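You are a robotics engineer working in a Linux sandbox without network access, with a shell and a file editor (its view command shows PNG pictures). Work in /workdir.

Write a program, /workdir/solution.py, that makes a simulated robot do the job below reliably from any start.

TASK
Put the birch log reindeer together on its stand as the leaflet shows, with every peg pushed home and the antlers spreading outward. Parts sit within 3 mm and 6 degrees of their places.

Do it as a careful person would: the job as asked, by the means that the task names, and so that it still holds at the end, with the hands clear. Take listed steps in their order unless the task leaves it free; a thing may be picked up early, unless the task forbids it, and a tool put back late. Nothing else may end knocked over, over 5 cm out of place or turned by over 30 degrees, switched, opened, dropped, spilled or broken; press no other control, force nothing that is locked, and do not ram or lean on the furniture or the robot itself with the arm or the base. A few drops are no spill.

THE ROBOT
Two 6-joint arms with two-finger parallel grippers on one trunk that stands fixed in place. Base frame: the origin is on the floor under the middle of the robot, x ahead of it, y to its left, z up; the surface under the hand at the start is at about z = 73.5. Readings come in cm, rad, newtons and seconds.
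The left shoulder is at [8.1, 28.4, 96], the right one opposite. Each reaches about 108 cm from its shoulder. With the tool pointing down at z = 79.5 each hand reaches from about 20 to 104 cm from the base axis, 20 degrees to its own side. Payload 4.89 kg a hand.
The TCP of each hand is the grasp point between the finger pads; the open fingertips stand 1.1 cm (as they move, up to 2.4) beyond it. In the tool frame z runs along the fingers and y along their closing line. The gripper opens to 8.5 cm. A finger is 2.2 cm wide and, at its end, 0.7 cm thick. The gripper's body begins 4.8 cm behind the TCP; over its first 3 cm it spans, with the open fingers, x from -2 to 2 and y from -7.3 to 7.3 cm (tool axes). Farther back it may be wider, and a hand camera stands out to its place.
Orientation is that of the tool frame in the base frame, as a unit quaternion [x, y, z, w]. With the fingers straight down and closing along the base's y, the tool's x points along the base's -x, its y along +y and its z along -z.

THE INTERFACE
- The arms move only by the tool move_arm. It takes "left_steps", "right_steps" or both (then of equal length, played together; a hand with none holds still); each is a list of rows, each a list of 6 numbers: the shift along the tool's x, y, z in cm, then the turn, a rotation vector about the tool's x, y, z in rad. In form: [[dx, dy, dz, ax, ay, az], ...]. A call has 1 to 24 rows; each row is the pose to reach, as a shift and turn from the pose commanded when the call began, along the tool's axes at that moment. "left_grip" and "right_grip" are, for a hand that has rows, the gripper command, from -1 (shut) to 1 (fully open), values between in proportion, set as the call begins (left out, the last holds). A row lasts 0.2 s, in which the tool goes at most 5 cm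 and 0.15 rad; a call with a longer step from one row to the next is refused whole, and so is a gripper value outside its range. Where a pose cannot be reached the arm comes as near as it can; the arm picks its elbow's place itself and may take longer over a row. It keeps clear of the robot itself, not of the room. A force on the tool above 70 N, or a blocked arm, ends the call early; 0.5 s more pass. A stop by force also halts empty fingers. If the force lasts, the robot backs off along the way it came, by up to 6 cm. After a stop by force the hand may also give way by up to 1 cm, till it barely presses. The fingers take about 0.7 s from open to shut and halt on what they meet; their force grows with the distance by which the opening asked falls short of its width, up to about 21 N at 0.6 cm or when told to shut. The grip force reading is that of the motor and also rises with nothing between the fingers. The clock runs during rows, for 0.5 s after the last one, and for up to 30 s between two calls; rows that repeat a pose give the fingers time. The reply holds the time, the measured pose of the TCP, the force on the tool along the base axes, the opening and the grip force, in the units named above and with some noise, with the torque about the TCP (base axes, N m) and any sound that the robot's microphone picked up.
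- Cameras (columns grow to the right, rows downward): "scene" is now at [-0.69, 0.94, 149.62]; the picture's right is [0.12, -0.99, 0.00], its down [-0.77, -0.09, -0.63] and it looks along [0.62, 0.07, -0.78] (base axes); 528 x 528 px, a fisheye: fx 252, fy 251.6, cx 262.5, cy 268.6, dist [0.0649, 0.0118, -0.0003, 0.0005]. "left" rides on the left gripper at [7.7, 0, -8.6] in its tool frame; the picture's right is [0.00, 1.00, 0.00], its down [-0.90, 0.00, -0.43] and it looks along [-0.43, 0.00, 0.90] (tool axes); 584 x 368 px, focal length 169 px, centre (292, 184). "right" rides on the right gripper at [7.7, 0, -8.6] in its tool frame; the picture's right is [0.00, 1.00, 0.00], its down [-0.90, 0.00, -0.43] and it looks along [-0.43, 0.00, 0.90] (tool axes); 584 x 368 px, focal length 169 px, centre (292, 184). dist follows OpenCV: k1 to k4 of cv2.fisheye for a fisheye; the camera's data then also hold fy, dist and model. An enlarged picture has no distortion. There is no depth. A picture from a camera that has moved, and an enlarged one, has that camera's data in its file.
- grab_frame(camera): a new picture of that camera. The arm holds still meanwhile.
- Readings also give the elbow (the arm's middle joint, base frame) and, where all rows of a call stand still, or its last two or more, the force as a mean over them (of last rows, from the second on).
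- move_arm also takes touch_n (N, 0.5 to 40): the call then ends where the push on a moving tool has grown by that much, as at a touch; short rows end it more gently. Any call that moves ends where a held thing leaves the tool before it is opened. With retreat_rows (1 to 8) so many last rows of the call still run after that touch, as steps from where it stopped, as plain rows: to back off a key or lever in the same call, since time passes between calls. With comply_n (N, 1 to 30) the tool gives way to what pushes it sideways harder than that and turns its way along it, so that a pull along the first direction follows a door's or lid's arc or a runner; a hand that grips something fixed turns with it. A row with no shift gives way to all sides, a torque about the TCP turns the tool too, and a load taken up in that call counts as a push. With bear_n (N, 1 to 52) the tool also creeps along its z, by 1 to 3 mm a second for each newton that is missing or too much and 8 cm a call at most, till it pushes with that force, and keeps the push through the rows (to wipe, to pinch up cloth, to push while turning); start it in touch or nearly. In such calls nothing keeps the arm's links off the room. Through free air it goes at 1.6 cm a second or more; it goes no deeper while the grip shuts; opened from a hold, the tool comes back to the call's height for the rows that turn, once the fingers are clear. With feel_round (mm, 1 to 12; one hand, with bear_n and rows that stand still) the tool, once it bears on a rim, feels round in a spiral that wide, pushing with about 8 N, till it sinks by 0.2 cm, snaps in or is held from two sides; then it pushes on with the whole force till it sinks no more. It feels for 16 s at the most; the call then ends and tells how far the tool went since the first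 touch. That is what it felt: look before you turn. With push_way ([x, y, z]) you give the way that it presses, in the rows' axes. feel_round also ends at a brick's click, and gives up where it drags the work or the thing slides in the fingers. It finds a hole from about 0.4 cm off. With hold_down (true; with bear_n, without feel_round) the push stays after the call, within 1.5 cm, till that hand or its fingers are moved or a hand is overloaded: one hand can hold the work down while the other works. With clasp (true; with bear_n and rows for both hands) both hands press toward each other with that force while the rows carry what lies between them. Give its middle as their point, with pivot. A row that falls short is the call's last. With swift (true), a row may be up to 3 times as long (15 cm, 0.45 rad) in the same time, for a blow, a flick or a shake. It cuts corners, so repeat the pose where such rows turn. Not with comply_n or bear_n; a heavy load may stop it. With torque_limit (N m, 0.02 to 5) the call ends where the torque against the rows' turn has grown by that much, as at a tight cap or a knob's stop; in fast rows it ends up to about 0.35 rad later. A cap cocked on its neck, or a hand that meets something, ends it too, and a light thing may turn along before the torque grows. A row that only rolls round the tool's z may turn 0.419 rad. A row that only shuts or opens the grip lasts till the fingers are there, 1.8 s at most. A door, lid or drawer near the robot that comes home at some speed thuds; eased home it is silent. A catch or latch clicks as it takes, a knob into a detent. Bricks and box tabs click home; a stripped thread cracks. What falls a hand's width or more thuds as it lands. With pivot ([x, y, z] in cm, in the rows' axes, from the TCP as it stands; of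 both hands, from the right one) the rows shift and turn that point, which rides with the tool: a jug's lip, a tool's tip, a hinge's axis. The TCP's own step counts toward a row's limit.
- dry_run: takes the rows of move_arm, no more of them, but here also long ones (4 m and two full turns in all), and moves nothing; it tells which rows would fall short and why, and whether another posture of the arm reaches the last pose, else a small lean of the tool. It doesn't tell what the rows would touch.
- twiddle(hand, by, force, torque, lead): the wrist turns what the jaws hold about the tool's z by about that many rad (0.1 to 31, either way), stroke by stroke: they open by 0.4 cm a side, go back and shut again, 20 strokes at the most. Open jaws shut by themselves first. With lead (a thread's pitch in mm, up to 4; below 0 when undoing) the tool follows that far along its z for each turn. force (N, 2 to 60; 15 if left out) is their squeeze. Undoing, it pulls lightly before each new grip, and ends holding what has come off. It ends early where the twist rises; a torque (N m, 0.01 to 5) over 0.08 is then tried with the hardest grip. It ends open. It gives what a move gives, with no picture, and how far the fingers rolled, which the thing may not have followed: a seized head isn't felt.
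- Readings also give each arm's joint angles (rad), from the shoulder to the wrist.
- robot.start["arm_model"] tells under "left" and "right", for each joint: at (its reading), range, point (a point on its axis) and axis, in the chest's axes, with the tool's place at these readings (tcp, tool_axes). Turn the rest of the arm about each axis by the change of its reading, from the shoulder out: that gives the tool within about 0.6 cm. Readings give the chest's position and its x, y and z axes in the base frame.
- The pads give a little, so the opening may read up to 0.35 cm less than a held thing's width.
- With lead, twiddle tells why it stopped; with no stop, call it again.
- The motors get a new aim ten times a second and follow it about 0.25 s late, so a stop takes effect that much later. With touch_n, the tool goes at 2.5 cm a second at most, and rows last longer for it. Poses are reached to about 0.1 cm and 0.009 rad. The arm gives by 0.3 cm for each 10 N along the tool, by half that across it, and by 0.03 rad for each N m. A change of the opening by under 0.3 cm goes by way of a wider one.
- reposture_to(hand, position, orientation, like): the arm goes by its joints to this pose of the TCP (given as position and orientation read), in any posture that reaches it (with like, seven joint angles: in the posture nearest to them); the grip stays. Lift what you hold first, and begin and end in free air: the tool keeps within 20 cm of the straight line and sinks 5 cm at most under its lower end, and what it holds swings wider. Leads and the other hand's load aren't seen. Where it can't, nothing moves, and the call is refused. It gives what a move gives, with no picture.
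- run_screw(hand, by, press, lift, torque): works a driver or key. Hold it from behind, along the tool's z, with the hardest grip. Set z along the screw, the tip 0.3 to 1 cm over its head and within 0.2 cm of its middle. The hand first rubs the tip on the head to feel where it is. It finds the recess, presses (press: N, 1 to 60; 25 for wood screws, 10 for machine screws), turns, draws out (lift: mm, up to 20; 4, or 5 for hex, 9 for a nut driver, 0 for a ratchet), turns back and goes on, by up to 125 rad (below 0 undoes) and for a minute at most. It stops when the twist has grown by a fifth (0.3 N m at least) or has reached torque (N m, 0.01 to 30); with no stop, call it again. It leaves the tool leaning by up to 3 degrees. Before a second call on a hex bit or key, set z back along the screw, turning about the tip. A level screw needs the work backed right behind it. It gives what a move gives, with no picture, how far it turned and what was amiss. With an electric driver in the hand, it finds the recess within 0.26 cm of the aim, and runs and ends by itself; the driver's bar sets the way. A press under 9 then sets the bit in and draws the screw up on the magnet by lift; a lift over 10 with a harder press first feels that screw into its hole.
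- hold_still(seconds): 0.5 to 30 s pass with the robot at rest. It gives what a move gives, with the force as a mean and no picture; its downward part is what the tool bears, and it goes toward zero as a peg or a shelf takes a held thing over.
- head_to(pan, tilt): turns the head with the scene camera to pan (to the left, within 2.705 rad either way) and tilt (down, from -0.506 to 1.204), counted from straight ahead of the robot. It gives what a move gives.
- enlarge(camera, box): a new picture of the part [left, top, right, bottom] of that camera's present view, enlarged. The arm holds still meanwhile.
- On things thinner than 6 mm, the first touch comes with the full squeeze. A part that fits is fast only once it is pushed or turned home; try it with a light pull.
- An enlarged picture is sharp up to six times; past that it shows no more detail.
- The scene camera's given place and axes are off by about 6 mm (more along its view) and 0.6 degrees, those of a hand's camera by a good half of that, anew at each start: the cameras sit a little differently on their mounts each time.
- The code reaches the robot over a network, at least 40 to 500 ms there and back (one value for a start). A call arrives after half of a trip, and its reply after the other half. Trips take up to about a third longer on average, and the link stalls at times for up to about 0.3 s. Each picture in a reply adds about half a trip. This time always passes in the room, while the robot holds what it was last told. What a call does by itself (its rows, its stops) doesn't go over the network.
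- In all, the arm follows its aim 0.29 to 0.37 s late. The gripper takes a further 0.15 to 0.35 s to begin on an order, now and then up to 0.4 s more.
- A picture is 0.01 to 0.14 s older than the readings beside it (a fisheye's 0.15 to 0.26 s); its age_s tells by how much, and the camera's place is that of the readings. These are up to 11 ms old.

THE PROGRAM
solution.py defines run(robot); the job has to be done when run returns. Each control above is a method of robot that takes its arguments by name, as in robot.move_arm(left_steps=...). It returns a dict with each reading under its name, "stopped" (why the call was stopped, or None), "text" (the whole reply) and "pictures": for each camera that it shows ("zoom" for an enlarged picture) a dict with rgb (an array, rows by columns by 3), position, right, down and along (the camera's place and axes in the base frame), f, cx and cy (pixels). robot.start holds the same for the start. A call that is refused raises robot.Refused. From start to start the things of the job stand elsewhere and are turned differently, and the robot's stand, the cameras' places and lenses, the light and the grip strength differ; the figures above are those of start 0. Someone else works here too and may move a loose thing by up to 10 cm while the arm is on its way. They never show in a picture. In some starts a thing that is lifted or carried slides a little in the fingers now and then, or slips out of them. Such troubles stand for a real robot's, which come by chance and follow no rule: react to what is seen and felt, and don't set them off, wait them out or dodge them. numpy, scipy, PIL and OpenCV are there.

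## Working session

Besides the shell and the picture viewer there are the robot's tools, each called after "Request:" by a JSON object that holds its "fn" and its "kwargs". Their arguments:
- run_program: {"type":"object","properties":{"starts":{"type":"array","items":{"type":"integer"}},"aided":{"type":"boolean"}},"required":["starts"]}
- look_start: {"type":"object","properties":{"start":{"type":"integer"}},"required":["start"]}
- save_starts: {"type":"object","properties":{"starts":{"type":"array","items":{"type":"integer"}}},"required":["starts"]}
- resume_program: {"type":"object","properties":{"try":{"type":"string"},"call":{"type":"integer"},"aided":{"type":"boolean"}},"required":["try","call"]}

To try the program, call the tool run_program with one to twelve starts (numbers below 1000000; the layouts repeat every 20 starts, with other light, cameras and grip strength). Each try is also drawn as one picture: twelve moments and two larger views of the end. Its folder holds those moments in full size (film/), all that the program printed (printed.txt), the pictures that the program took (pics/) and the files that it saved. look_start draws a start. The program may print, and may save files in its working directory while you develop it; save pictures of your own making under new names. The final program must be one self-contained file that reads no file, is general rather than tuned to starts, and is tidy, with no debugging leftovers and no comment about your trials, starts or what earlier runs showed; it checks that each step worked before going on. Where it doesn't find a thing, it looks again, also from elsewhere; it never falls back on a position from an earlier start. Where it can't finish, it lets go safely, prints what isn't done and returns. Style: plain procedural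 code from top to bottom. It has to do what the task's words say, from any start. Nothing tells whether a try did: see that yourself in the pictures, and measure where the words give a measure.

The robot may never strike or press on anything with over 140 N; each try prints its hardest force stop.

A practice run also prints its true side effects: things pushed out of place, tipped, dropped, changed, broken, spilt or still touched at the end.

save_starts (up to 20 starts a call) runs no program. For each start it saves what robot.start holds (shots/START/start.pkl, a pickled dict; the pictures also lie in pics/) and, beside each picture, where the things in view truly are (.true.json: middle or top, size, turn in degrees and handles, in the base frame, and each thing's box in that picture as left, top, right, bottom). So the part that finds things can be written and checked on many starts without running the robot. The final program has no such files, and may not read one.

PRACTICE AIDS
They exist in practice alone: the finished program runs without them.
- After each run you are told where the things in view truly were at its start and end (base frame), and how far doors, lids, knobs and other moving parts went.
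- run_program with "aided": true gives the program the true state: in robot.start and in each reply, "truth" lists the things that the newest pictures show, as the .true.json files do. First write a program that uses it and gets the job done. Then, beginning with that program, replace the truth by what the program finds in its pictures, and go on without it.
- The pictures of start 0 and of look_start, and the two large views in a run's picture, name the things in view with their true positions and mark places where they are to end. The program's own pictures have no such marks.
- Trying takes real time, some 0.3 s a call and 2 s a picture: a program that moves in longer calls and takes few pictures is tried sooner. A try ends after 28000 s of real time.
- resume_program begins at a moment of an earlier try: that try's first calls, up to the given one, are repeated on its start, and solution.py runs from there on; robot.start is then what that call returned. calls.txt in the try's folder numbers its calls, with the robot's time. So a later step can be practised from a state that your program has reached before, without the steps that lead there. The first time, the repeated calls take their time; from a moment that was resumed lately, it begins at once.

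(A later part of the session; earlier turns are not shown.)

```bash
cd /workdir && cat src/50_looking.py
```

```text
# ---------------------------------------------------------------- looking

CLEAR = 0.62
SURE = 0.55
LIKELY = 0.45
FAINT = 0.35
ON_LEVEL = (1.0, 1.0, 0, 0, 0, 10)
LYING = (1.0, 1.0, 0.1, 3, 3, 10)
LEANING = (1.0, 1.0, 0.3, 8, 8, 10)
ANYHOW = (0.7, 0.7, 0.7, 8, 8, 8)
WATCH_HEIGHT = TABLE_HEIGHT + 11


def camera_axes(shot):
    axes = np.eye(4)
    axes[:3, :3] = Rotation.from_matrix(np.c_[shot["right"], shot["down"], shot["along"]]).as_matrix()
    return axes


def eye_of(job, hand):
    return (tool_pose(job, hand) @ job.mounts[hand])[:3, 3]


def blind_view(job, camera, pose):
    """A camera's whole view from a pose, without an image."""
    shot = job.robot.start["pictures"][camera]
    return {"pose": pose, "f": shot["f"], "centre": np.array([shot["cx"], shot["cy"]]) - 0.5,
            "size": np.array(shot["rgb"].shape[1::-1]), "hiders": [], "carrier": np.eye(4)}


def pixel_box(job, camera, points):
    """The part of a camera's picture that shows some points."""
    if camera == "scene":
        view = blind_view(job, camera, job.head)
        bent = job.robot.start["pictures"]["scene"].get("dist", np.zeros(4))
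        local = apply(inverse(job.head), points)
        angle = np.arctan2(np.linalg.norm(local[:, :2], axis=1), local[:, 2])[:, None]
        places = view["centre"] + view["f"] * unit(local[:, :2]) * angle * np.polyval(np.r_[bent[::-1], 1], angle ** 2)
    else:
        view = blind_view(job, camera, tool_pose(job, camera) @ job.mounts[camera])
        places = project(view, points)
    low, high = places.min(axis=0), places.max(axis=0)
    half = view["size"] / 2 * np.clip(((high - low) / view["size"]).max(), 1 / 6, 1)
    middle = np.clip((low + high) / 2, half, view["size"] - half)
    return [int(value) for value in np.r_[middle - half, middle + half]]


def picture(job, camera, points=None):
    """A new view from a camera, enlarged around some points if these are given."""
    if camera != "scene" and job.settled is not job.reading:
        job.settled = call(job, "hold_still", seconds=0.5)
    if points is not None:
        shot = call(job, "enlarge", camera=camera, box=pixel_box(job, camera, points))["pictures"]["zoom"]
    elif camera == "scene":
        middle = job.robot.start["pictures"]["scene"]["rgb"].shape[0] / 2
        shot = call(job, "enlarge", camera=camera, box=[int(middle * part) for part in (0.4, 0.4, 1.6, 1.6)])["pictures"]["zoom"]
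    else:
        shot = call(job, "grab_frame", camera=camera)["pictures"][camera]
    view = {"image": cv2.GaussianBlur(shot["rgb"].astype(np.float32), (0, 0), 0.9), "f": shot["f"],
            "centre": np.array([shot["cx"], shot["cy"]]) - 0.5, "size": np.array(shot["rgb"].shape[1::-1]),
            "carrier": np.eye(4),
            "hiders": [body for hand in HANDS for body in (hand_bodies(job, hand)[0], upper_arm(job, hand))]}
    if camera == "scene":
        job.head = view["pose"] = job.head_error @ placed_at(camera_axes(shot), shot["position"])
    else:
        view["tool"] = placed_at(camera_axes(shot) @ inverse(CAMERA_AXES), job.reading[camera + "_position"])
        view["pose"] = view["tool"] @ job.mounts[camera]
    return view


def around(job, name, pose, margin):
    """The corners of a box around a thing at a pose."""
    corners = job.kinds[name].form["corners"]
    return apply(pose, box(*np.c_[corners.min(axis=0) - margin, corners.max(axis=0) + margin]))


def views_of(job, name, views):
    """Views in which all else that is known may hide a thing."""
    others = things(job, name)
    if job.held and job.held.name != name:
        others = others + hand_bodies(job, job.held.hand)[1:]
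    return [dict(view, hiders=view["hiders"] + others) for view in views]


def refit(job, name, views, spread, slack=0.3, enough=LIKELY):
    """Corrects a thing's pose from views; tells whether it was seen there."""
    form, views = job.kinds[name].form, views_of(job, name, views)
    pose, score = fit(form, job.poses[name], views, spread, slack)
    if score < CLEAR + 0.05:
        wider = fit(form, job.poses[name], views, spread, 2.2 * slack)
        pose, score = wider if wider[1] > score + 0.03 else (pose, score)
    if score >= enough:
        job.poses[name] = pose
    return score >= enough


def floor_under(job, name, points):
    """The height of what a part would lie on below each point: table, board, holder, stand or reindeer."""
    floors = [(piece, job.poses["board"]) for piece in job.kinds["board"].form["solids"]]
    floors += [(job.kinds[other].form["solids"][0], job.poses[other])
               for other in ["stand"] + [log for log in ("body", "head") if log in job.mounted and log != name]]
    floors += [(LEG_TOPS, job.poses["stand"])] * (name == "body")
    heights = np.full(len(points), job.poses["board"][2, 3] - BOARD_THICKNESS)
    for piece, pose in floors:
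        local = apply(inverse(pose), points)
        over = (local[:, 2] > piece["foot"]) & (height_over(piece, local * [1, 1, 0] + (piece["top"] - 0.01) * UP) < 0)
        heights[over] = np.maximum(heights[over], pose[2, 3] + piece["top"])
    return heights


def on_sight_line(eye, point, heights):
    return point + np.multiply.outer(heights - point[2], (eye - point) / (eye - point)[2])


def floors_in_sight(job, name, eye, point, reach):
    """The heights of the floors near a line of sight on which a part may lie."""
    sort, levels = job.kinds[name], TABLE_HEIGHT + np.arange(0, 20, 0.2)
    line = on_sight_line(eye, point, levels + apply(sort.rests[0], sort.middle)[2])
    under = np.array([floor_under(job, name, line + offset) for radius in (0.8, reach) for offset in ring(radius, sides=8)])
    return np.unique(under[np.abs(levels - under) < 0.15])


def headings(sort, rest, count):
    """A pose on a floor spun to so many headings, leaving out those that look alike."""
    poses = spins(count) @ rest
    twists = apart(poses[:, None], rest @ sort.alike)[1].min(axis=1)
    return poses[:1 + np.argmax(np.r_[twists[1:] < 6, True])]


def judge(form, pose, score, view):
    """How sure a fit is, given its weakest side and what of it is in sight, and how much of the view it explains."""
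    score = min(score, weakest_side(form, pose, view) + 0.15) * min(1.0, 0.15 + share_in_sight(form, pose, view))
    return score, (score - 0.25) * outline(form, pose, view)[2].sum() ** 0.5


def recognise(job, name, view, point):
    """The pose in which a loose part best explains a view toward a point, and its score."""
    sort, fallen = job.kinds[name], name in job.fallen
    view = without_known_edges(*views_of(job, name, [view]), point)
    eye, reach = view["pose"][:3, 3], max(3.0, 0.7 * sort.form["radius"])
    upright, lying = (sort.rests[:1], 36, reach / 10, ON_LEVEL), (sort.rests, 36, reach / 10, LYING)
    best, to_beat = (None, 0.0), 0.0
    for rests, count, cell, spread in (lying, (sort.leanings, 24, reach / 7, LEANING)) if fallen else (upright, lying):
        for floor in floors_in_sight(job, name, eye, point, reach):
            places = on_sight_line(eye, point, floor + np.array([apply(rest, sort.middle)[2] for rest in rests]))
            poses = np.vstack([shift(*place[:2], floor) @ headings(sort, rest, count) for place, rest in zip(places, rests)])
            for guess in slide_outlines(sort.form, poses, view, reach, cell, 6 + len(rests) // 20):
                pose, score = fit(sort.form, guess, [view], spread, cell)
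                borne = spread == LEANING or abs(floor_under(job, name, apply(pose, [sort.middle]))[0] - floor) < 0.1
                score, explained = judge(sort.form, pose, score, view) if borne and score > 0.25 else (0.0, 0.0)
                if explained > to_beat:
                    best, to_beat = (pose, score), explained
        if best[1] >= CLEAR + 0.08 * fallen:
            break
        to_beat *= 1.06
    return best


def fit_in_depth(job, name, sightings):
    """The pose that best explains several views at once, and its score. Each view comes with the pose that it suggests."""
    sort = job.kinds[name]
    views, guesses = [], []
    for view, pose in sightings:
        middle = apply(pose, sort.middle)
        views.append(without_known_edges(*views_of(job, name, [view]), middle))
        guesses += [shift(*depth * unit(middle - view["pose"][:3, 3])) @ pose for depth in (0, -0.8, 0.8, -1.6, 1.6)]
    pose = best_fit(sort.form, guesses, views, ANYHOW, 0.5)[0]
    return fit(sort.form, pose, views, ANYHOW, 0.2)


def seek_with(job, name, camera, tries, enough=LIKELY):
    """Enlarges the spots of a camera's view that have a part's tint; gives poses it may lie in, the likeliest first."""
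    sort, wide = job.kinds[name], picture(job, camera)
    wide["hiders"] += things(job, name, *("body", "head") * (sort.tint == "red"))
    size = sort.form["radius"]
    found = []
    for spot in tinted_spots(wide, job.poses["board"], job.poses["stand"], sort.tint, size)[:tries]:
        close = picture(job, camera, spot + box(*[(-size - 1.5, size + 1.5)] * 2, (-2, 2)))
        found.append(recognise(job, name, close, spot))
        if found[-1][1] >= CLEAR:
            break
    return [pose for pose, score in sorted(found, key=lambda entry: -entry[1]) if score >= enough]


def nearer_hand(point):
    return "left" if point[1] > 0 else "right"


def go_to_best(job, hand, offers, bodies):
    """Brings a hand to the cheapest of some offers (cost, pose) that it can get to; tells if there is one."""
    for _, pose in sorted(offers, key=lambda offer: offer[0]):
        if in_reach(job, hand, pose, bodies) and room(job, hand_bodies(job, hand, pose), bodies) > TRAVEL_ROOM + 0.2:
            poses = find_way(job, hand, pose)
            if poses:
                take_way(job, hand, poses)
                return True
    return False


def look_down_on(job, hand, point, distance, name=None, earlier=None):
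    """Brings a hand's camera over a point if it can, with a fallen part there well in sight and not as in an earlier view."""
    now = tool_pose(job, hand)
    heading = np.degrees(np.arctan2(-now[1, 0], -now[0, 0]))
    offers = []
    for rise, slant, twist in product((0, 6, 14, 22), (0, 30), range(-135, 181, 45)):
        pose = shift(*point) @ turn(z=heading + twist) @ DOWN @ turn(y=-slant) @ shift(-1.0, 0, -distance - rise)
        view = dict(blind_view(job, hand, pose @ job.mounts[hand]), hiders=things(job, name))
        cost = rise / 5 + slant / 20 + abs(twist) / 180
        if name in job.fallen:
            cost -= 8 * np.log(outline(job.kinds[name].form, job.poses[name], view)[2].sum() + 0.1)
        if earlier:
            cost += max(0, 4 - angle_between(earlier["pose"][:3, 3] - point, view["pose"][:3, 3] - point) / 8)
        offers.append((cost, pose))
    return go_to_best(job, hand, offers, things(job))


def find_fixtures(job):
    """Finds the stand, the board with its holders and the leaflet with the head camera."""
    top = TABLE_HEIGHT + BOARD_THICKNESS + STAND_HEIGHT

    def locate(name, poses, view, reach, enough=0.3):
        form = job.kinds[name].form
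        guesses = slide_outlines(form, poses, view, reach, 0.6, 3)
        pose, score = best_fit(form, guesses, [view], ON_LEVEL, 0.6)
        if score >= enough:
            job.poses[name] = pose
        return score >= enough

    for pan, tilt in ((0.0, 1.0), (0.4, 0.95), (-0.4, 0.95), (0.0, 0.75)):
        job.poses, job.head_error = {}, np.eye(4)
        call(job, "head_to", pan=pan, tilt=tilt)
        call(job, "hold_still", seconds=0.5)
        view = picture(job, "scene")
        eye, sight = view["pose"][:3, 3], view["pose"][:3, 2]
        middle = shift(*eye + sight * (top - eye[2]) / sight[2])
        if not locate("stand", [middle @ spin for spin in spins(36)[:18]], view, 27, LIKELY):
            continue
        under = job.poses["stand"] @ shift(z=-STAND_HEIGHT)
        if not locate("board", [under @ turn(z=a + b) for a in (0, 180) for b in range(-6, 7, 3)], view, 12):
            continue
        if locate("leaflet", [job.poses["board"] @ shift(y=16) @ turn(z=a) for a in range(-15, 16, 3)], view, 9):
            job.poses["stand"] = most_like(job.poses["stand"], job.poses["board"], job.kinds["stand"].alike)
            return
    raise Trouble("the stand, the board and the leaflet are not all to be seen")


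def most_like(pose, model, alike):
    """Of the poses in which a thing looks the same, the one that is turned most like a model."""
    return min((pose @ each for each in alike), key=lambda each: apart(each, model)[1])


def sight_holes(job, hand):
    """Views of the stand from several poses of a hand, each with the pixel places of the four holes."""
    stand = job.kinds["stand"].form
    hole = shape([box(*[(-0.01, 0.01)] * 3)], [(ring(0.41), UP)])
    sightings = []
    for twist, tilt, point in ((0, 0, (-2, 0, 19)), (0, 25, (-1, 0, 11)), (70, 0, (0, 0, 8)), (0, -22, (0, 0, 11)),
                               (-70, 0, (-1, 0, 10)), (0, 0, (-2, -20 * SIDE[hand], 10))):
        pose = shift(*job.poses["stand"][:3, 3]) @ turn(z=twist) @ turn(y=tilt) @ DOWN @ inverse(shift(*point))
        poses = find_way(job, hand, pose)
        if poses is None:
            continue
        take_way(job, hand, poses)
        view = picture(job, hand, apply(job.poses["stand"], ring(1) * [10, 6.5, 0]))
        levels = [shift(z=0.6 * step) @ job.poses["stand"] for step in range(-3, 4)]
        guesses = slide_outlines(stand, levels, view, 3.0, 0.3, 5)
        seen = best_fit(stand, guesses, [view], (1, 1, 0.5, 0, 0, 2), 0.3)[0]
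        holes = [fit(hole, seen @ shift(*place), [view], (0.2, 0.2, 0, 0, 0, 0), 0.08) for place in LEG_HOLES]
        if min(score for _, score in holes) >= LIKELY:
            sightings.append((hand, view, np.array([project(view, found[:3, 3]) for found, _ in holes])))
    if len(sightings) < 4:
        raise Trouble(f"the {hand} camera has not seen the stand's holes often enough")
    return sightings


def calibrate(job):
    """Finds how the hand cameras sit on their mounts, and with that where the stand truly is."""
    sightings = []
    for hand in HANDS:
        sightings += sight_holes(job, hand)
        park(job, hand)

    def unpack(values):
        mounts = {hand: job.mounts[hand] @ from_row(values[6 * i:6 * i + 6]) for i, hand in enumerate(HANDS)}
        return mounts, nudged(job.poses["stand"], np.r_[values[12:15], 0, 0, values[15]])

    def misses(values):
        mounts, stand = unpack(values)
        seen = [project(dict(view, pose=view["tool"] @ mounts[hand]), apply(stand, LEG_HOLES)) - places
                for hand, view, places in sightings]
        return np.r_[np.ravel(seen), values[:12] * np.tile([1, 1, 1, 30, 30, 30], 2)]

    solution = least_squares(misses, np.zeros(16), loss="soft_l1")
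    if np.median(np.abs(solution.fun)) > 1.0:
        raise Trouble("the hand cameras' views of the stand do not agree")
    job.mounts, stand = unpack(solution.x)
    correction = stand @ inverse(job.poses["stand"])
    job.head_error = correction @ job.head_error
    job.poses = {name: correction @ pose for name, pose in job.poses.items()}


def measure_fixtures(job):
    """Measures the board and the leaflet with the hand cameras, and corrects the head camera by the board."""
    views = []
    for hand in HANDS:
        if not look_down_on(job, hand, job.poses["stand"][:3, 3] + [0, 20 * SIDE[hand], 0], 20.0):
            raise Trouble(f"the {hand} hand finds no place to look at the board from")
        views.append(picture(job, hand))
        park(job, hand)
    for name in ("board", "leaflet"):
        form, guess = job.kinds[name].form, job.poses[name]
        guesses = [pose for view in views for pose in slide_outlines(form, [guess], view, 3.6, 0.3, 1)]
        job.poses[name], score = best_fit(form, guesses + [guess], views_of(job, name, views), ON_LEVEL, 0.6)
        if score < LIKELY:
            raise Trouble(f"the hand cameras cannot make out the {name}")
    board, wide = job.poses["board"], views_of(job, "board", [picture(job, "scene")])
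    seen, score = fit(job.kinds["board"].form, board, wide, (0.7, 0.7, 0.7, 0.7, 0.7, 0.7), 0.8)
    if score >= LIKELY:
        job.head_error = board @ inverse(seen) @ job.head_error


def watch(job, hand, seat, bodies, hiders, own_eye=None):
    """Brings a hand to where its camera sees a seat and the most of some bodies, across another eye's sight."""
    point, side = bodies[0][1][:3, 3], SIDE[hand]
    now, standing = tool_pose(job, hand), things(job) + hiders
    offers = []
    for spin, across, (out, down) in product(spins(18), (1, -1), ((20, 5), (23, 10))):
        pose = shift(*point) @ spin @ DOWN @ inverse(shift(-2, across * out, max(down, WATCH_HEIGHT - point[2])))
        away = unit(pose[:2, 3] - point[:2])
        if side * away[1] < -0.1 or apart(pose, now)[1] > 125:
            continue
        view = blind_view(job, hand, pose @ job.mounts[hand])
        seen = 1.0 if (inverse(seat) @ view["pose"])[2, 3] > 0 else 0.1
        for form, at in bodies:
            others = [body for body in standing + bodies if body[1] is not at]
            seen *= outline(form, at, dict(view, hiders=others))[2].sum() + 1
        if own_eye is not None:
            seen *= np.sin(np.radians(angle_between(own_eye - point, view["pose"][:3, 3] - point))) ** 2
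        offers.append((0.02 * out + 0.002 * apart(pose, now)[1] - 0.3 * side * away[1] - np.log(seen + 1e-6), pose))
    if not go_to_best(job, hand, offers, standing):
        raise Trouble(f"the {hand} hand finds no place to watch from")
```

```bash
cd /workdir && cat src/60_handling.py
```

```text
# ---------------------------------------------------------------- where the parts are and belong


def planned_pose(job, name):
    """Where a thing stands in the finished reindeer."""
    if name == "stand":
        return job.poses["stand"]
    return planned_pose(job, job.steps[name].host) @ job.steps[name].seat


def seat_of(job, name):
    """Where a part belongs: on its host as last seen, and square with the stand."""
    step = job.steps[name]
    return placed_at(planned_pose(job, name), (job.poses[step.host] @ step.seat)[:3, 3])


def home_of(job, name):
    """A part's seat in the board's holders, if it has one."""
    home = job.steps[name].home
    return None if home is None else job.poses["board"] @ home


def seats_for(job, name):
    """The seats that a part can be in by now."""
    host = job.steps[name].host
    seats = [seat_of(job, name) if host == "stand" or host in job.mounted else None, home_of(job, name)]
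    return [seat for seat in seats if seat is not None]


def is_in(job, name, seat):
    """Whether a part's peg is in a seat, however deep."""
    distance, twist = apart(most_like(job.poses[name], seat, job.kinds[name].alike), seat)
    return distance < job.kinds[name].peg and twist < 20


def seat_it_is_in(job, name):
    """The holder or the place on the reindeer that a part's peg is in, or None if it lies loose."""
    return next((seat for seat in seats_for(job, name) if is_in(job, name, seat)), None)


def follow_stand(job):
    """Looks whether the stand is still in its place. If it has been moved, what is mounted has gone with it."""
    form, last = job.kinds["stand"].form, job.poses["stand"]
    views = views_of(job, "stand", [picture(job, "scene", around(job, "stand", last, 10))])
    guesses = slide_outlines(form, [last @ turn(z=angle) for angle in range(-30, 31, 5)], views[0], 12, 0.4, 3)
    pose, score = best_fit(form, [last] + guesses, views, ON_LEVEL, 0.5, SURE)
    distance, twist = apart(pose, last)
    if score < LIKELY or distance < 0.6 and twist < 4:
        return
    hand = nearer_hand(pose[:3, 3])
    if look_down_on(job, hand, pose[:3, 3], 26.0):
        pose, score = fit(form, pose, [picture(job, hand, around(job, "stand", pose, 2))], ON_LEVEL, 0.5)
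        if score >= LIKELY:
            job.poses["stand"] = pose
            job.poses.update({name: planned_pose(job, name) for name in job.mounted})
        park(job, hand)


def find_loose_parts(job):
    """Looks with the head camera for the parts that are neither in a holder nor mounted."""
    for name in job.steps:
        if name not in job.mounted and (name not in job.poses or seat_it_is_in(job, name) is None):
            for pose in seek_with(job, name, "scene", 4)[:1]:
                job.poses[name] = pose


def whereabouts(job, name):
    """Poses that a part may be in: as last seen and near there, in its seats, and wherever a camera finds it."""
    last = job.poses.pop(name, None)
    if last is not None:
        yield last
        yield from seek_with(job, name, nearer_hand(last[:3, 3]), 2)
    yield from seats_for(job, name)
    for enough in (LIKELY, FAINT):
        withdraw(job)
        yield from seek_with(job, name, "scene", 5, enough)[:3]
        for x, y in product((-10, 10, -30, 30), (-10, 8)):
            point = apply(job.poses["board"], [x, y, 0])
            park(job, OTHER[nearer_hand(point)])
            if look_down_on(job, nearer_hand(point), point, 26.0):
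                yield from seek_with(job, name, nearer_hand(point), 3, enough)[:2]
        job.fallen.add(name)


def look_at(job, hand, name, distance, enough, earlier=None):
    """Measures a part from above, to agree with an earlier view; gives the view, or None if the part is not there."""
    last, middle = job.poses[name], apply(job.poses[name], job.kinds[name].middle)
    if not look_down_on(job, hand, middle, distance, name, earlier):
        return None
    view = picture(job, hand, around(job, name, last, distance / 10))
    in_seat = ((0.4, 0.4, 0.4, 5, 5, 5), 0.4, SURE) if name in job.fallen else ((0.4, 0.4, 0, 2, 2, 2), 0.4, LIKELY)
    if seat_it_is_in(job, name) is not None and refit(job, name, [view], *in_seat):
        return view
    pose, score = recognise(job, name, view, middle)
    if earlier and score >= FAINT:
        pose, score = fit_in_depth(job, name, [(earlier, last), (view, pose)])
    if score < enough:
        return None
    job.poses[name] = pose
    return view


def still_there(job, hand, name, earlier):
    """Measures a part anew from where a hand is now; tells whether nothing speaks against an earlier view."""
    form, view = job.kinds[name].form, picture(job, hand, around(job, name, job.poses[name], 1.0))
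    new, = views_of(job, name, [view])
    if share_in_sight(form, job.poses[name], new) < 0.25:
        return True
    spread = (0.3, 0.3, 0.3, 5, 5, 5) if name in job.fallen else (0.3, 0.3, 0.1, 3, 3, 5)
    return refit(job, name, [earlier, view], spread, 0.15) and \
        fit(form, job.poses[name], [new], (0.05, 0.05, 0, 0, 0, 1), 0.05)[1] >= LIKELY


def close_in_on(job, name):
    """Finds a part and measures it and its neighbours from close above, a fallen one first from afar. Gives the view."""
    form = job.kinds[name].form
    for pose in whereabouts(job, name):
        job.poses[name], hand = pose, nearer_hand(pose[:3, 3])
        park(job, OTHER[hand])
        if name in job.fallen:
            from_afar = look_at(job, hand, name, 22.0, FAINT)
            view = from_afar and look_at(job, hand, name, 11.0, LIKELY, from_afar)
        else:
            view = look_at(job, hand, name, 11.0, SURE)
        if not view:
            del job.poses[name]
            continue
        near = [other for other in job.steps if other in job.poses and other != name and seat_it_is_in(job, other) is None
                and room_between([(form, job.poses[name])], [(job.kinds[other].form, job.poses[other])], 9) < 9]
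        for other in near:
            refit(job, other, [picture(job, hand, around(job, other, job.poses[other], 2.0))], ON_LEVEL, 0.5, SURE)
        return view
    raise Trouble(f"the {name} is nowhere to be seen")


# ---------------------------------------------------------------- taking a part


def free_opening(job, pose, width, gaps, bodies, needed):
    """The widest opening with which the fingers come to a pose and go from it clear of the bodies, or None."""
    if room(job, [(gripper_shape(job, width), pose)], bodies) < needed:
        return None
    for gap in gaps:
        hand = gripper_shape(job, width + 2 * gap)
        if all(room(job, [(hand, pose @ shift(z=-back))], bodies) >= needed for back in (0, 1, 2, 3.5, 5)):
            return min(width + 2 * gap, WIDEST)
    return None


def grasps_on(job, name, pose):
    """The ways to take a part in a pose with the fingertips off the floor: tool poses in its frame, widths, costs."""
    grasps, widths, depths, costs = job.kinds[name].grasps
    tools = pose @ grasps
    across, closing, along, height = tools[:, 2].T
    lowest = height + depths * along - 1.1 * np.abs(across) - (widths / 2 + 0.72) * np.abs(closing)
    floor, = floor_under(job, name, apply(pose, [job.kinds[name].middle]))
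    short = np.maximum(floor + 0.13 - lowest, 0) / np.maximum(-along, 0.1)
    keep = (lean(tools) < 77) & (np.abs(closing) < 0.75) & (short < depths)
    grasps = grasps.copy()
    grasps[:, :3, 3] += grasps[:, :3, 2] * (depths - short - fingertip(widths))[:, None]
    return grasps[keep], widths[keep], (costs + 0.3 * short)[keep]


def awkwardness(hand, tools, model=DOWN):
    """The costs of tool poses: for leaning, above all toward the robot or the hand's own side, and for turning."""
    backward = np.maximum(-tools[..., 0, 2], 0) + np.maximum(SIDE[hand] * tools[..., 1, 2], 0)
    return np.where(lean(tools) < 95, (lean(tools) / 20) ** 2 + 4 * backward + apart(tools, model)[1] / 200, np.inf)


def can_end(job, hand, tool, width, bodies, needed):
    """Whether a hand can let go at a pose and get away from it."""
    return free_opening(job, tool, width, (0.3,), bodies, needed) is not None and \
        all(in_reach(job, hand, pose, bodies) for pose in (tool, shift(z=4) @ tool @ shift(z=-6)))


def plans_for(job, hand, name, pose, ends, end_costs=0.0, patience=250):
    """Ways for a hand to take a part from a pose to one of several others, the best first."""
    form, others = job.kinds[name].form, things(job, name)
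    grasps, widths, costs = grasps_on(job, name, pose)
    starts, endings = pose @ grasps, ends @ grasps[:, None]
    costs = (costs + awkwardness(hand, starts, tool_pose(job, hand)))[:, None] + awkwardness(hand, endings) + end_costs
    costs[(endings @ shift(z=-8))[..., 2, 3] < job.poses["board"][2, 3] + 3] = np.inf
    order = np.argsort(costs, axis=None)[:np.isfinite(costs).sum()]
    for needed in (0.3, 0.1):
        openings, endable = {}, {}
        for i, j in zip(*np.unravel_index(order, costs.shape)):
            key = (widths[i], *endings[i, j, :3].round(1).ravel())
            if len(openings) + len(endable) > patience:
                break
            if not endable.get(key, True):
                continue
            if i not in openings:
                wide = free_opening(job, shift(z=needed - 0.1) @ starts[i], widths[i], (1.1, 0.7, 0.35), others, needed)
                fits = wide and room_between([(gripper_shape(job, widths[i] + 0.5), starts[i])], [(form, pose)]) > 0
                openings[i] = wide if fits and in_reach(job, hand, starts[i], others) else None
            if openings[i] and key not in endable:
                endable[key] = can_end(job, hand, endings[i, j], widths[i], others, needed)
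            if openings[i] and endable[key]:
                yield SimpleNamespace(hand=hand, grasp=grasps[i], width=widths[i], wide=openings[i], end=ends[j], cost=costs[i, j])
                openings[i] = None


def approach(job, name, ends, end_costs=0.0):
    """Brings a hand before a grasp with which a part can go to one of some poses. Gives the plan, or None."""
    pose = job.poses[name]
    nearer = nearer_hand(pose[:3, 3])
    for hand in (nearer, OTHER[nearer]):
        for plan in islice(plans_for(job, hand, name, pose, ends, end_costs), 10):
            park(job, OTHER[hand])
            set_opening(job, hand, plan.wide)
            poses = find_way(job, hand, pose @ plan.grasp @ shift(z=-5), pose @ plan.grasp)
            if poses:
                take_way(job, hand, poses)
                return plan
    return None


def pick(job, name, plan, view):
    """Takes a part from before its grasp and lifts it clear."""
    hand = plan.hand
    if not still_there(job, hand, name, view):
        raise Trouble(f"the {name} has moved")
    stopped = slide(job, hand, job.poses[name] @ plan.grasp, touch_n=5)
    if stopped and apart(tool_pose(job, hand), job.poses[name] @ plan.grasp)[0] < 0.35:
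        stopped = slide(job, hand, tool_pose(job, hand) @ shift(z=-0.15))
    if stopped or not still_there(job, hand, name, view):
        slide(job, hand, tool_pose(job, hand) @ shift(z=-5))
        raise Trouble(f"the fingers did not get round the {name}: {stopped or 'it has moved'}")
    holder = seat_it_is_in(job, name)
    set_opening(job, hand, 0)
    if abs(opening(job, hand) - plan.width + 0.1) > 0.35:
        set_opening(job, hand, plan.wide)
        slide(job, hand, tool_pose(job, hand) @ shift(z=-5))
        raise Trouble(f"the fingers did not close on the {name} as they should")
    job.held = SimpleNamespace(hand=hand, name=name, width=plan.width, pose=inverse(plan.grasp))
    del job.poses[name]
    if holder is not None:
        slide(job, hand, shift(*holder[:3, 2] * (job.kinds[name].peg + HOVER)) @ tool_pose(job, hand), 0.5, touch_n=10)
    headroom = room(job, hand_bodies(job, hand, shift(z=2.3) @ tool_pose(job, hand)), things(job)) > CLOSE_ROOM
    slide(job, hand, shift(z=2.3 if headroom else 0.7) @ tool_pose(job, hand), touch_n=10)
    check_hold(job)


# ---------------------------------------------------------------- putting a part in or down

IN_HAND = (0.4, 0.1, 0.5, 3, 8, 3)
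FLAT_IN_HAND = (0.4, 0, 0.5, 0, 8, 0)
HOVER = 1.3


def measure_held(job, views):
    """Measures how the part sits in the fingers, from views of its own hand's camera and the other's."""
    held = job.held
    form = job.kinds[held.name].form
    carried = [dict(view, carrier=views[0]["tool"]) for view in views_of(job, held.name, views)]
    spread = FLAT_IN_HAND if held.width < 0.7 else IN_HAND
    pose, score = fit(form, held.pose, carried, spread)
    if score < SURE or apart(pose, held.pose)[0] > 0.3:
        slips = [shift(x, 0, z) @ shift(z=1) @ turn(y=pitch) @ shift(z=-1) @ held.pose
                 for x, pitch, z in product((0, -0.7, 0.7), (0, -15, 15), (0, 0.7, 1.4, 2.1))]
        pose, score = best_fit(form, [pose] + slips, carried, spread, 0.4, CLEAR + 0.05)
    if score < LIKELY - 0.05:
        raise Trouble(f"the {held.name} cannot be made out in the fingers")
    held.pose = pose


def measure_host(job, host, views, pushed=None):
    """Measures a mounted part within its play; a push from the side may have tipped it further. Tells if it is seen."""
    planned = planned_pose(job, host)
    if host == "stand":
        guesses, spread = [planned], (0.15, 0.15, 0, 0, 0, 0)
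    elif pushed is None:
        guesses, spread = [planned, job.poses[host]], (0.15, 0.15, 0, 1, 1, 3)
    else:
        guesses, spread = [shift(*give * (pushed + 0.2 * UP)) @ planned for give in np.arange(0, 1.1, 0.25)], (0.15, 0.15, 0.1, 3, 3, 3)
    pose, score = best_fit(job.kinds[host].form, guesses, views_of(job, host, views), spread, 0.2)
    if score >= FAINT:
        job.poses[host] = pose
    return score >= FAINT


def carry_to(job, ends, offset):
    """Carries the held part to an offset from the handiest of some poses, and tells which of them that is."""
    held = job.held
    tools = ends @ inverse(held.pose)
    costs = awkwardness(held.hand, tools)
    handy = (i for needed in (0.3, 0.1, -0.1) for i in np.argsort(costs)[:np.isfinite(costs).sum()]
             if can_end(job, held.hand, tools[i], held.width, things(job), needed))
    for i in islice(handy, 12):
        poses = find_way(job, held.hand, shift(*offset) @ tools[i], tools[i])
        if poses:
            take_way(job, held.hand, poses)
            return i
    raise Trouble(f"there is no way to carry the {held.name} to its place")


def settle_at(job, hand, target):
    """Moves a hand to a pose near by, and again while the arm's play leaves it beside that pose."""
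    for _ in range(4):
        if slide(job, hand, target, 0.4, touch_n=3) or apart(tool_pose(job, hand), target)[0] < 0.055:
            return


def push_home(job, seat, host=None):
    """Lines the held part up with a seat by sight and pushes it in; draws it back and tries anew if it catches.

    seat gives the seat's pose from what is known now. A host is measured at each look, as it has some play.
    """
    held = job.held
    hand, name, sort, outward = held.hand, held.name, job.kinds[held.name], seat()[:3, 2]
    alike = sort.alike[carry_to(job, seat() @ sort.alike, outward * (sort.peg + HOVER + 0.7))]

    def tool_at(height, beside=(0, 0)):
        return seat() @ shift(*beside, height) @ alike @ inverse(held.pose)

    def part():
        return tool_pose(job, hand) @ held.pose @ inverse(alike)

    def height():
        return (inverse(seat()) @ part())[2, 3]

    def push_to(end, force):
        start, way = tool_pose(job, hand), np.arange(0.1, max(height() - end, 0.1) + 0.05, 0.1)
        follow(job, hand, [shift(*-outward * depth) @ start for depth in way], touch_n=force)

    def look(at_part=True, at_host=True):
        points = np.vstack([around(job, name, part(), 0.6), apply(seat(), box((-2, 2), (-2, 2), (-2, 0)))])
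        views = [picture(job, camera, points) for camera in (hand, OTHER[hand])]
        check_hold(job)
        if at_part:
            measure_held(job, views)
        if at_host and host and not measure_host(job, host, views, None if outward[2] > 0.5 else -outward):
            raise Trouble(f"the {host} is not where it was")

    def push_down():
        for beside in [(0, 0), (0, 0), *ring(0.07, sides=4)[:, :2]]:
            settle_at(job, hand, tool_at(sort.peg + 0.25, beside))
            push_to(-0.3, 6.0)
            if height() < sort.peg - 0.3:
                break
        look(at_host=False)

    def push_sideways():
        """Such a push tips the reindeer before it is felt, so it goes by sight and a little at a time."""
        settle_at(job, hand, tool_at(sort.peg + 0.2))
        for stage in (sort.peg - 0.4, 0.45, -0.1, -0.15):
            push_to(stage, 2.0)
            look(at_part=stage > 0.5)
            if not 0.08 < height() < max(stage, 0.15) + 0.2:
                break

    own_hand, load = hand_bodies(job, hand)
    watched = [load] + ([(job.kinds[host].form, job.poses[host])] if host else [])
    watch(job, OTHER[hand], seat(), watched, [own_hand], eye_of(job, hand))
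    for _ in range(12):
        for _ in range(4):
            look()
            distance, twist = apart(tool_pose(job, hand), tool_at(sort.peg + HOVER))
            if distance < 0.9 and twist < 3:
                break
            travel(job, hand, tool_at(sort.peg + HOVER))
        if outward[2] > 0.5:
            push_down()
        else:
            push_sideways()
        if height() < 0.14:
            return
        slide(job, hand, shift(*outward * (sort.peg + HOVER - height())) @ tool_pose(job, hand), 0.5)
        check_hold(job)
    raise Trouble(f"the {name} does not go in")


def let_go(job):
    """Opens the fingers as far as there is room and draws the hand back, first away from what is close beside them."""
    held, others = job.held, things(job)
    tool = tool_pose(job, held.hand)
    set_opening(job, held.hand, free_opening(job, tool, held.width, (0.8, 0.5), others, 0.1) or held.width + 0.6)
    job.poses[held.name], job.held = tool @ held.pose, None
    out = max((tool @ shift(x=aside) for aside in (0, -0.4, 0.4)),
              key=lambda pose: room_between(hand_bodies(job, held.hand, pose), others, 0.3))
    if not np.allclose(out, tool):
        slide(job, held.hand, out, touch_n=5)
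    slide(job, held.hand, out @ shift(z=-5.5), touch_n=5)


def free_space(job, name, points):
    """How far points are from the nearest edge of any thing but one, seen from above."""
    edges = np.vstack([apply(pose, form["probes"]) for form, pose in things(job, name)])
    return KDTree(edges[:, :2]).query(points[..., :2])[0]


def resting_places(job, name, pose):
    """Poses on a roomy spot of the board near a part: those in which it stays put, and turned as it is now."""
    sort, spots = job.kinds[name], apply(job.poses["board"], box(range(-36, 37, 3), range(-12, 7, 3), [0]))
    spot = spots[np.argmax(free_space(job, name, spots).clip(max=12) - 0.08 * np.linalg.norm(spots - pose[:3, 3], axis=1))]
    rests = sort.firm_rests + poses_on_floor(sort.form, sort.middle, sort.alike, [-pose[2, :3]])
    return np.array([shift(*spot) @ spin @ rest for rest in rests for spin in spins(8)])


def lower_and_let_go(job, most):
    """Lowers the held part till it touches down, and lets go."""
    job.fallen.add(job.held.name)
    slide(job, job.held.hand, shift(z=-most) @ tool_pose(job, job.held.hand), 0.4, touch_n=3)
    let_go(job)


def put_back(job):
    """Frees the hand: the part goes back into its holder if it has one, or else onto the board."""
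    name, hand = job.held.name, job.held.hand
    try:
        if home_of(job, name) is not None:
            push_home(job, lambda: home_of(job, name))
            job.fallen.discard(name)
            return let_go(job)
    except Trouble as trouble:
        print(f"The {name} does not go into its holder: {trouble}.")
    try:
        if job.held:
            park(job, OTHER[hand])
            carry_to(job, resting_places(job, name, hand_bodies(job, hand)[1][1]), 2.5 * UP)
    except Trouble as trouble:
        print(f"The {name} does not get to a free spot: {trouble}.")
    if job.held:
        lower_and_let_go(job, tool_pose(job, hand)[2, 3] - TABLE_HEIGHT)


def drag_clear(job, name):
    """Draws a part that the fingers cannot get round toward free space, with the shut fingertips pressed on its top."""
    sort, pose = job.kinds[name], job.poses[name]
    points, middle = apply(pose, sort.form["probes"]), apply(pose, sort.middle)
    way = max(ring(1, sides=16), key=lambda way: sum(free_space(job, name, points + step * way).min() for step in (1, 2, 3)))
    top = shift(*middle[:2] - 0.4 * way[:2], points[:, 2].max()) @ turn(z=np.degrees(np.arctan2(way[1], way[0])))
    hand, others = nearer_hand(middle), things(job, name)
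    tools = [top @ turn(z=spin) @ DOWN @ shift(z=-fingertip(0)) for spin in (180, 0, 90, -90)]
    offers = [(i, shift(z=6) @ tool) for i, tool in enumerate(tools) if free_opening(job, tool, 0, [0.1], others, 0.1)]
    park(job, OTHER[hand])
    set_opening(job, hand, 0)
    if not go_to_best(job, hand, offers, things(job)):
        raise Trouble(f"there is no way to take the {name}")
    job.fallen.add(name)
    if slide(job, hand, shift(z=middle[2] - top[2, 3] - 6) @ tool_pose(job, hand), 0.4, touch_n=2):
        slide(job, hand, shift(*2.6 * way) @ tool_pose(job, hand), 0.2, bear_n=3)
    slide(job, hand, shift(z=4) @ tool_pose(job, hand))


def turn_over(job, name, view):
    """Moves a part that lies badly: into its holder, or to a free spot and onto a handier side."""
    sort, home = job.kinds[name], home_of(job, name)
    plan = home is not None and not is_in(job, name, home) and approach(job, name, home @ sort.alike)
    if plan:
        pick(job, name, plan, view)
        return put_back(job)
    places, seats = resting_places(job, name, job.poses[name]), seat_of(job, name) @ sort.alike
    onward = [next(plans_for(job, nearer_hand(place[:3, 3]), name, place, seats, patience=12), None) for place in places]
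    plan = approach(job, name, places, np.array([60.0 if each is None else each.cost for each in onward]))
    if not plan:
        return drag_clear(job, name)
    pick(job, name, plan, view)
    carry_to(job, plan.end[None], 2.5 * UP)
    lower_and_let_go(job, 4.0)


def sits_right(job, name):
    """Whether both hand cameras, as they stand, show a part to be home on its host."""
    host, last = job.steps[name].host, job.poses[name]
    views = [picture(job, camera, around(job, name, seat_of(job, name), 1.5)) for camera in HANDS]
    if host in ("body", "head"):
        measure_host(job, host, views)
    job.poses[name] = seat = seat_of(job, name)
    play, sway = {"body": (0.1, 3), "head": (0.08, 3), "nose": (0.02, 0)}.get(name, (0.01, 3))
    if not refit(job, name, views, np.r_[play + 0.2 * np.abs(seat[:3, 2]), sway, sway, sway], 0.25):
        job.poses[name] = last
        return False
    distance, twist = apart(job.poses[name], seat)
    return distance < 0.2 + play and twist < 8
```

```bash
cd /workdir && cat src/70_run.py; cat lg; cat fl; cat see.py
```

```text
# ---------------------------------------------------------------- the job

MOST_TRIES = 20
MOST_REPEATS = 3


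def new_job(robot):
    """All that is known and done so far."""
    sorts = kit()
    steps = {name: SimpleNamespace(sort=sort, host=host, seat=seat, home=home)
             for name, sort, host, seat, home in leaflet_steps()}
    return SimpleNamespace(
        robot=robot, reading=robot.start, settled=None, grippers={},
        arms={hand: read_arm(robot.start, hand) for hand in HANDS},
        mounts={hand: shift(*CAMERA_PLACE) @ CAMERA_AXES for hand in HANDS}, head=None, head_error=np.eye(4),
        steps=steps, kinds={**sorts, **{name: sorts[step.sort] for name, step in steps.items()}},
        poses={}, held=None, mounted=[], fallen=set(), shaken=False)


def survey(job):
    """Finds all things on the board and calibrates the hand cameras."""
    for tries_left in (2, 1, 0):
        try:
            for hand in HANDS:
                slide(job, hand, placed_at(tool_pose(job, hand), [*tool_pose(job, hand)[:2, 3], 110]), 3.0)
                park(job, hand)
            find_fixtures(job)
            calibrate(job)
            measure_fixtures(job)
            break
        except Trouble as trouble:
            if not tries_left:
                raise
            print(f"Setback: {trouble}.")
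    job.poses.update({name: home_of(job, name) for name, step in job.steps.items() if step.home is not None})
    find_loose_parts(job)


def tick_off(job, name):
    """Notes that a part is home. After the last one the whole work is to be looked over."""
    job.mounted.append(name)
    job.shaken = len(job.mounted) == len(job.steps)


def mount(job, name, view):
    """Takes a part, pushes it into its place and checks that it stays there. One that lies badly is only turned over."""
    plan = approach(job, name, seat_of(job, name) @ job.kinds[name].alike)
    if not plan:
        return turn_over(job, name, view)
    pick(job, name, plan, view)
    job.shaken = True
    push_home(job, lambda: seat_of(job, name), job.steps[name].host)
    let_go(job)
    if not sits_right(job, name):
        job.fallen.add(name)
        raise Trouble(f"the {name} does not sit right")
    tick_off(job, name)


def is_home(job, name):
    """Looks at a part's place from both sides and tells whether it sits right there."""
    seat = seat_of(job, name)
    watch(job, "left", seat, [(job.kinds[name].form, seat)], [])
    watch(job, "right", seat, [(job.kinds[name].form, seat)], [], eye_of(job, "left"))
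    return sits_right(job, name)


def inspect(job):
    """Looks the reindeer over from the top down. A part that carries one which is home is home too."""
    borne, legs = set(), [name for name, step in job.steps.items() if step.sort == "leg"]
    for name in reversed([name for name in job.steps if name in job.mounted]):
        if name in borne or is_home(job, name):
            borne.update(legs if name == "body" else [job.steps[name].host])
        else:
            print(f"The {name} is no longer home.")
            job.mounted.remove(name)
            job.fallen.add(name)
    job.shaken = False


def square_head(job):
    """Shuts the fingers once on the head if it has turned within the play of its pegs."""
    square = placed_at(planned_pose(job, "head"), job.poses["head"][:3, 3])
    if apart(job.poses["head"], square)[1] < 3:
        return
    job.poses["head"] = square
    plan = approach(job, "head", square[None])
    if not plan:
        return
    job.shaken = True
    if not slide(job, plan.hand, square @ plan.grasp, touch_n=3):
        set_opening(job, plan.hand, 0)
        set_opening(job, plan.hand, plan.wide)
    slide(job, plan.hand, square @ plan.grasp @ shift(z=-5), touch_n=5)


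def lies_on_work(job, name):
    """Whether a part touches what is mounted, so that this cannot be looked over before it is taken off."""
    mounted = [(job.kinds[other].form, job.poses[other]) for other in job.mounted]
    return room_between([(job.kinds[name].form, job.poses[name])], mounted) < 0.5


def recover(job):
    """Frees the hands after a setback and sees where the stand and the loose parts are now."""
    try:
        if job.held:
            put_back(job)
        withdraw(job)
        follow_stand(job)
        find_loose_parts(job)
    except Trouble as trouble:
        print(f"After that, {trouble}.")


def assemble(job):
    """Mounts the parts in the leaflet's order, and looks the work over after a setback and at the end."""
    furthest, tries, setbacks = 0, 0, []
    while job.shaken or len(job.mounted) < len(job.steps):
        furthest, tries = (len(job.mounted), 1) if len(job.mounted) > furthest else (furthest, tries + 1)
        if tries > MOST_TRIES or setbacks and setbacks.count(setbacks[-1]) > MOST_REPEATS:
            raise Trouble("the work does not get any further")
        name = next((name for name in job.steps if name not in job.mounted), None)
        try:
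            view = name and close_in_on(job, name)
            if name and is_in(job, name, seat_of(job, name)) and is_home(job, name):
                tick_off(job, name)
            elif not job.shaken:
                mount(job, name, view)
            elif name and lies_on_work(job, name):
                turn_over(job, name, view)
            else:
                inspect(job)
                if len(job.mounted) == len(job.steps) and tries < 4:
                    square_head(job)
        except Trouble as trouble:
            print(f"Setback: {trouble}.")
            setbacks.append((name, str(trouble)))
            recover(job)


def run(robot):
    job = new_job(robot)
    try:
        survey(job)
        assemble(job)
    except Trouble as trouble:
        print(f"Stopping: {trouble}.")
    try:
        withdraw(job)
    except Trouble as trouble:
        print(f"The hands are not both parked: {trouble}.")
    missing = [name for name in job.steps if name not in job.mounted]
    print("Not done: " + ", ".join(missing) + "." if missing else "The reindeer is complete.")
#!/bin/bash
# lg RUN [from-pattern] [all]
f=/workdir/runs/$1/log.txt
if [ -n "$3" ]; then g=' pic '; else g=' pic \| move \| park '; fi
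sed -n "/${2:-.}/,\$p" $f | grep -v "$g" | sed 's/  */ /g; s/\[ /[/g; s/ \]/]/g' | cut -c1-200
#!/bin/bash
# fl RUN FROMCALL TOCALL
awk -v a=$2 -v b=$3 '{n=substr($3,2)+0; if(n>=a&&n<=b) print}' /workdir/runs/$1/log.txt | grep -v " pic \| park \|'touch_n': 3}" | sed 's/  */ /g; s/\[ /[/g; s/ \]/]/g; s/^ //; s/STOP stopped in row \([0-9]*\) ([a-z ]*):\(.\{22\}\).*/STOP \1\2/; s/ F \[[^]]*\]//; s/-0\. /0 /g; s/0\. /0 /g' | cut -d' ' -f3- | cut -c1-150
# see.py run_dir "fit ids" [scale]   |  see.py run_dir v "view ids"
exec(open('/workdir/dev2.py').read())
D=pickle.load(open(f'/workdir/runs/{sys.argv[1]}/dbg.pkl','rb'))
class J: grippers={}
K=kit(); ST={s[0]:s[1] for s in leaflet_steps()}
def form(n): return K[ST.get(n,n)].form
def view(i,carrier=np.eye(4),name=None):
    v=dict(D['views'][i]); v['image']=cv2.imdecode(v['jpg'],1).astype(np.float32); v['carrier']=carrier
    v['hiders']=[(gripper_shape(J,w),T) for w,T in v['hands']]+[(form(n),T) for n,T in v['poses'].items() if name and ST.get(n,n)!=name]
    return v
if __name__=='__main__' and len(sys.argv)>2:
    ims=[]
    if sys.argv[2]=='v':
        for i in eval(sys.argv[3]): ims.append(draw(view(i),[],float(sys.argv[4]) if len(sys.argv)>4 else .7,False,str(i)))
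    else:
        for k in eval(sys.argv[2]):
            f=D['fits'][k]
            for i,c in f['views']: ims.append(draw(view(i,c,f['name']),[(K[f['name']].form,f['pose'])],float(sys.argv[3]) if len(sys.argv)>3 else 1,True,'f%d v%d %.2f'%(k,i,f['score'])))
    sheet(ims)
```

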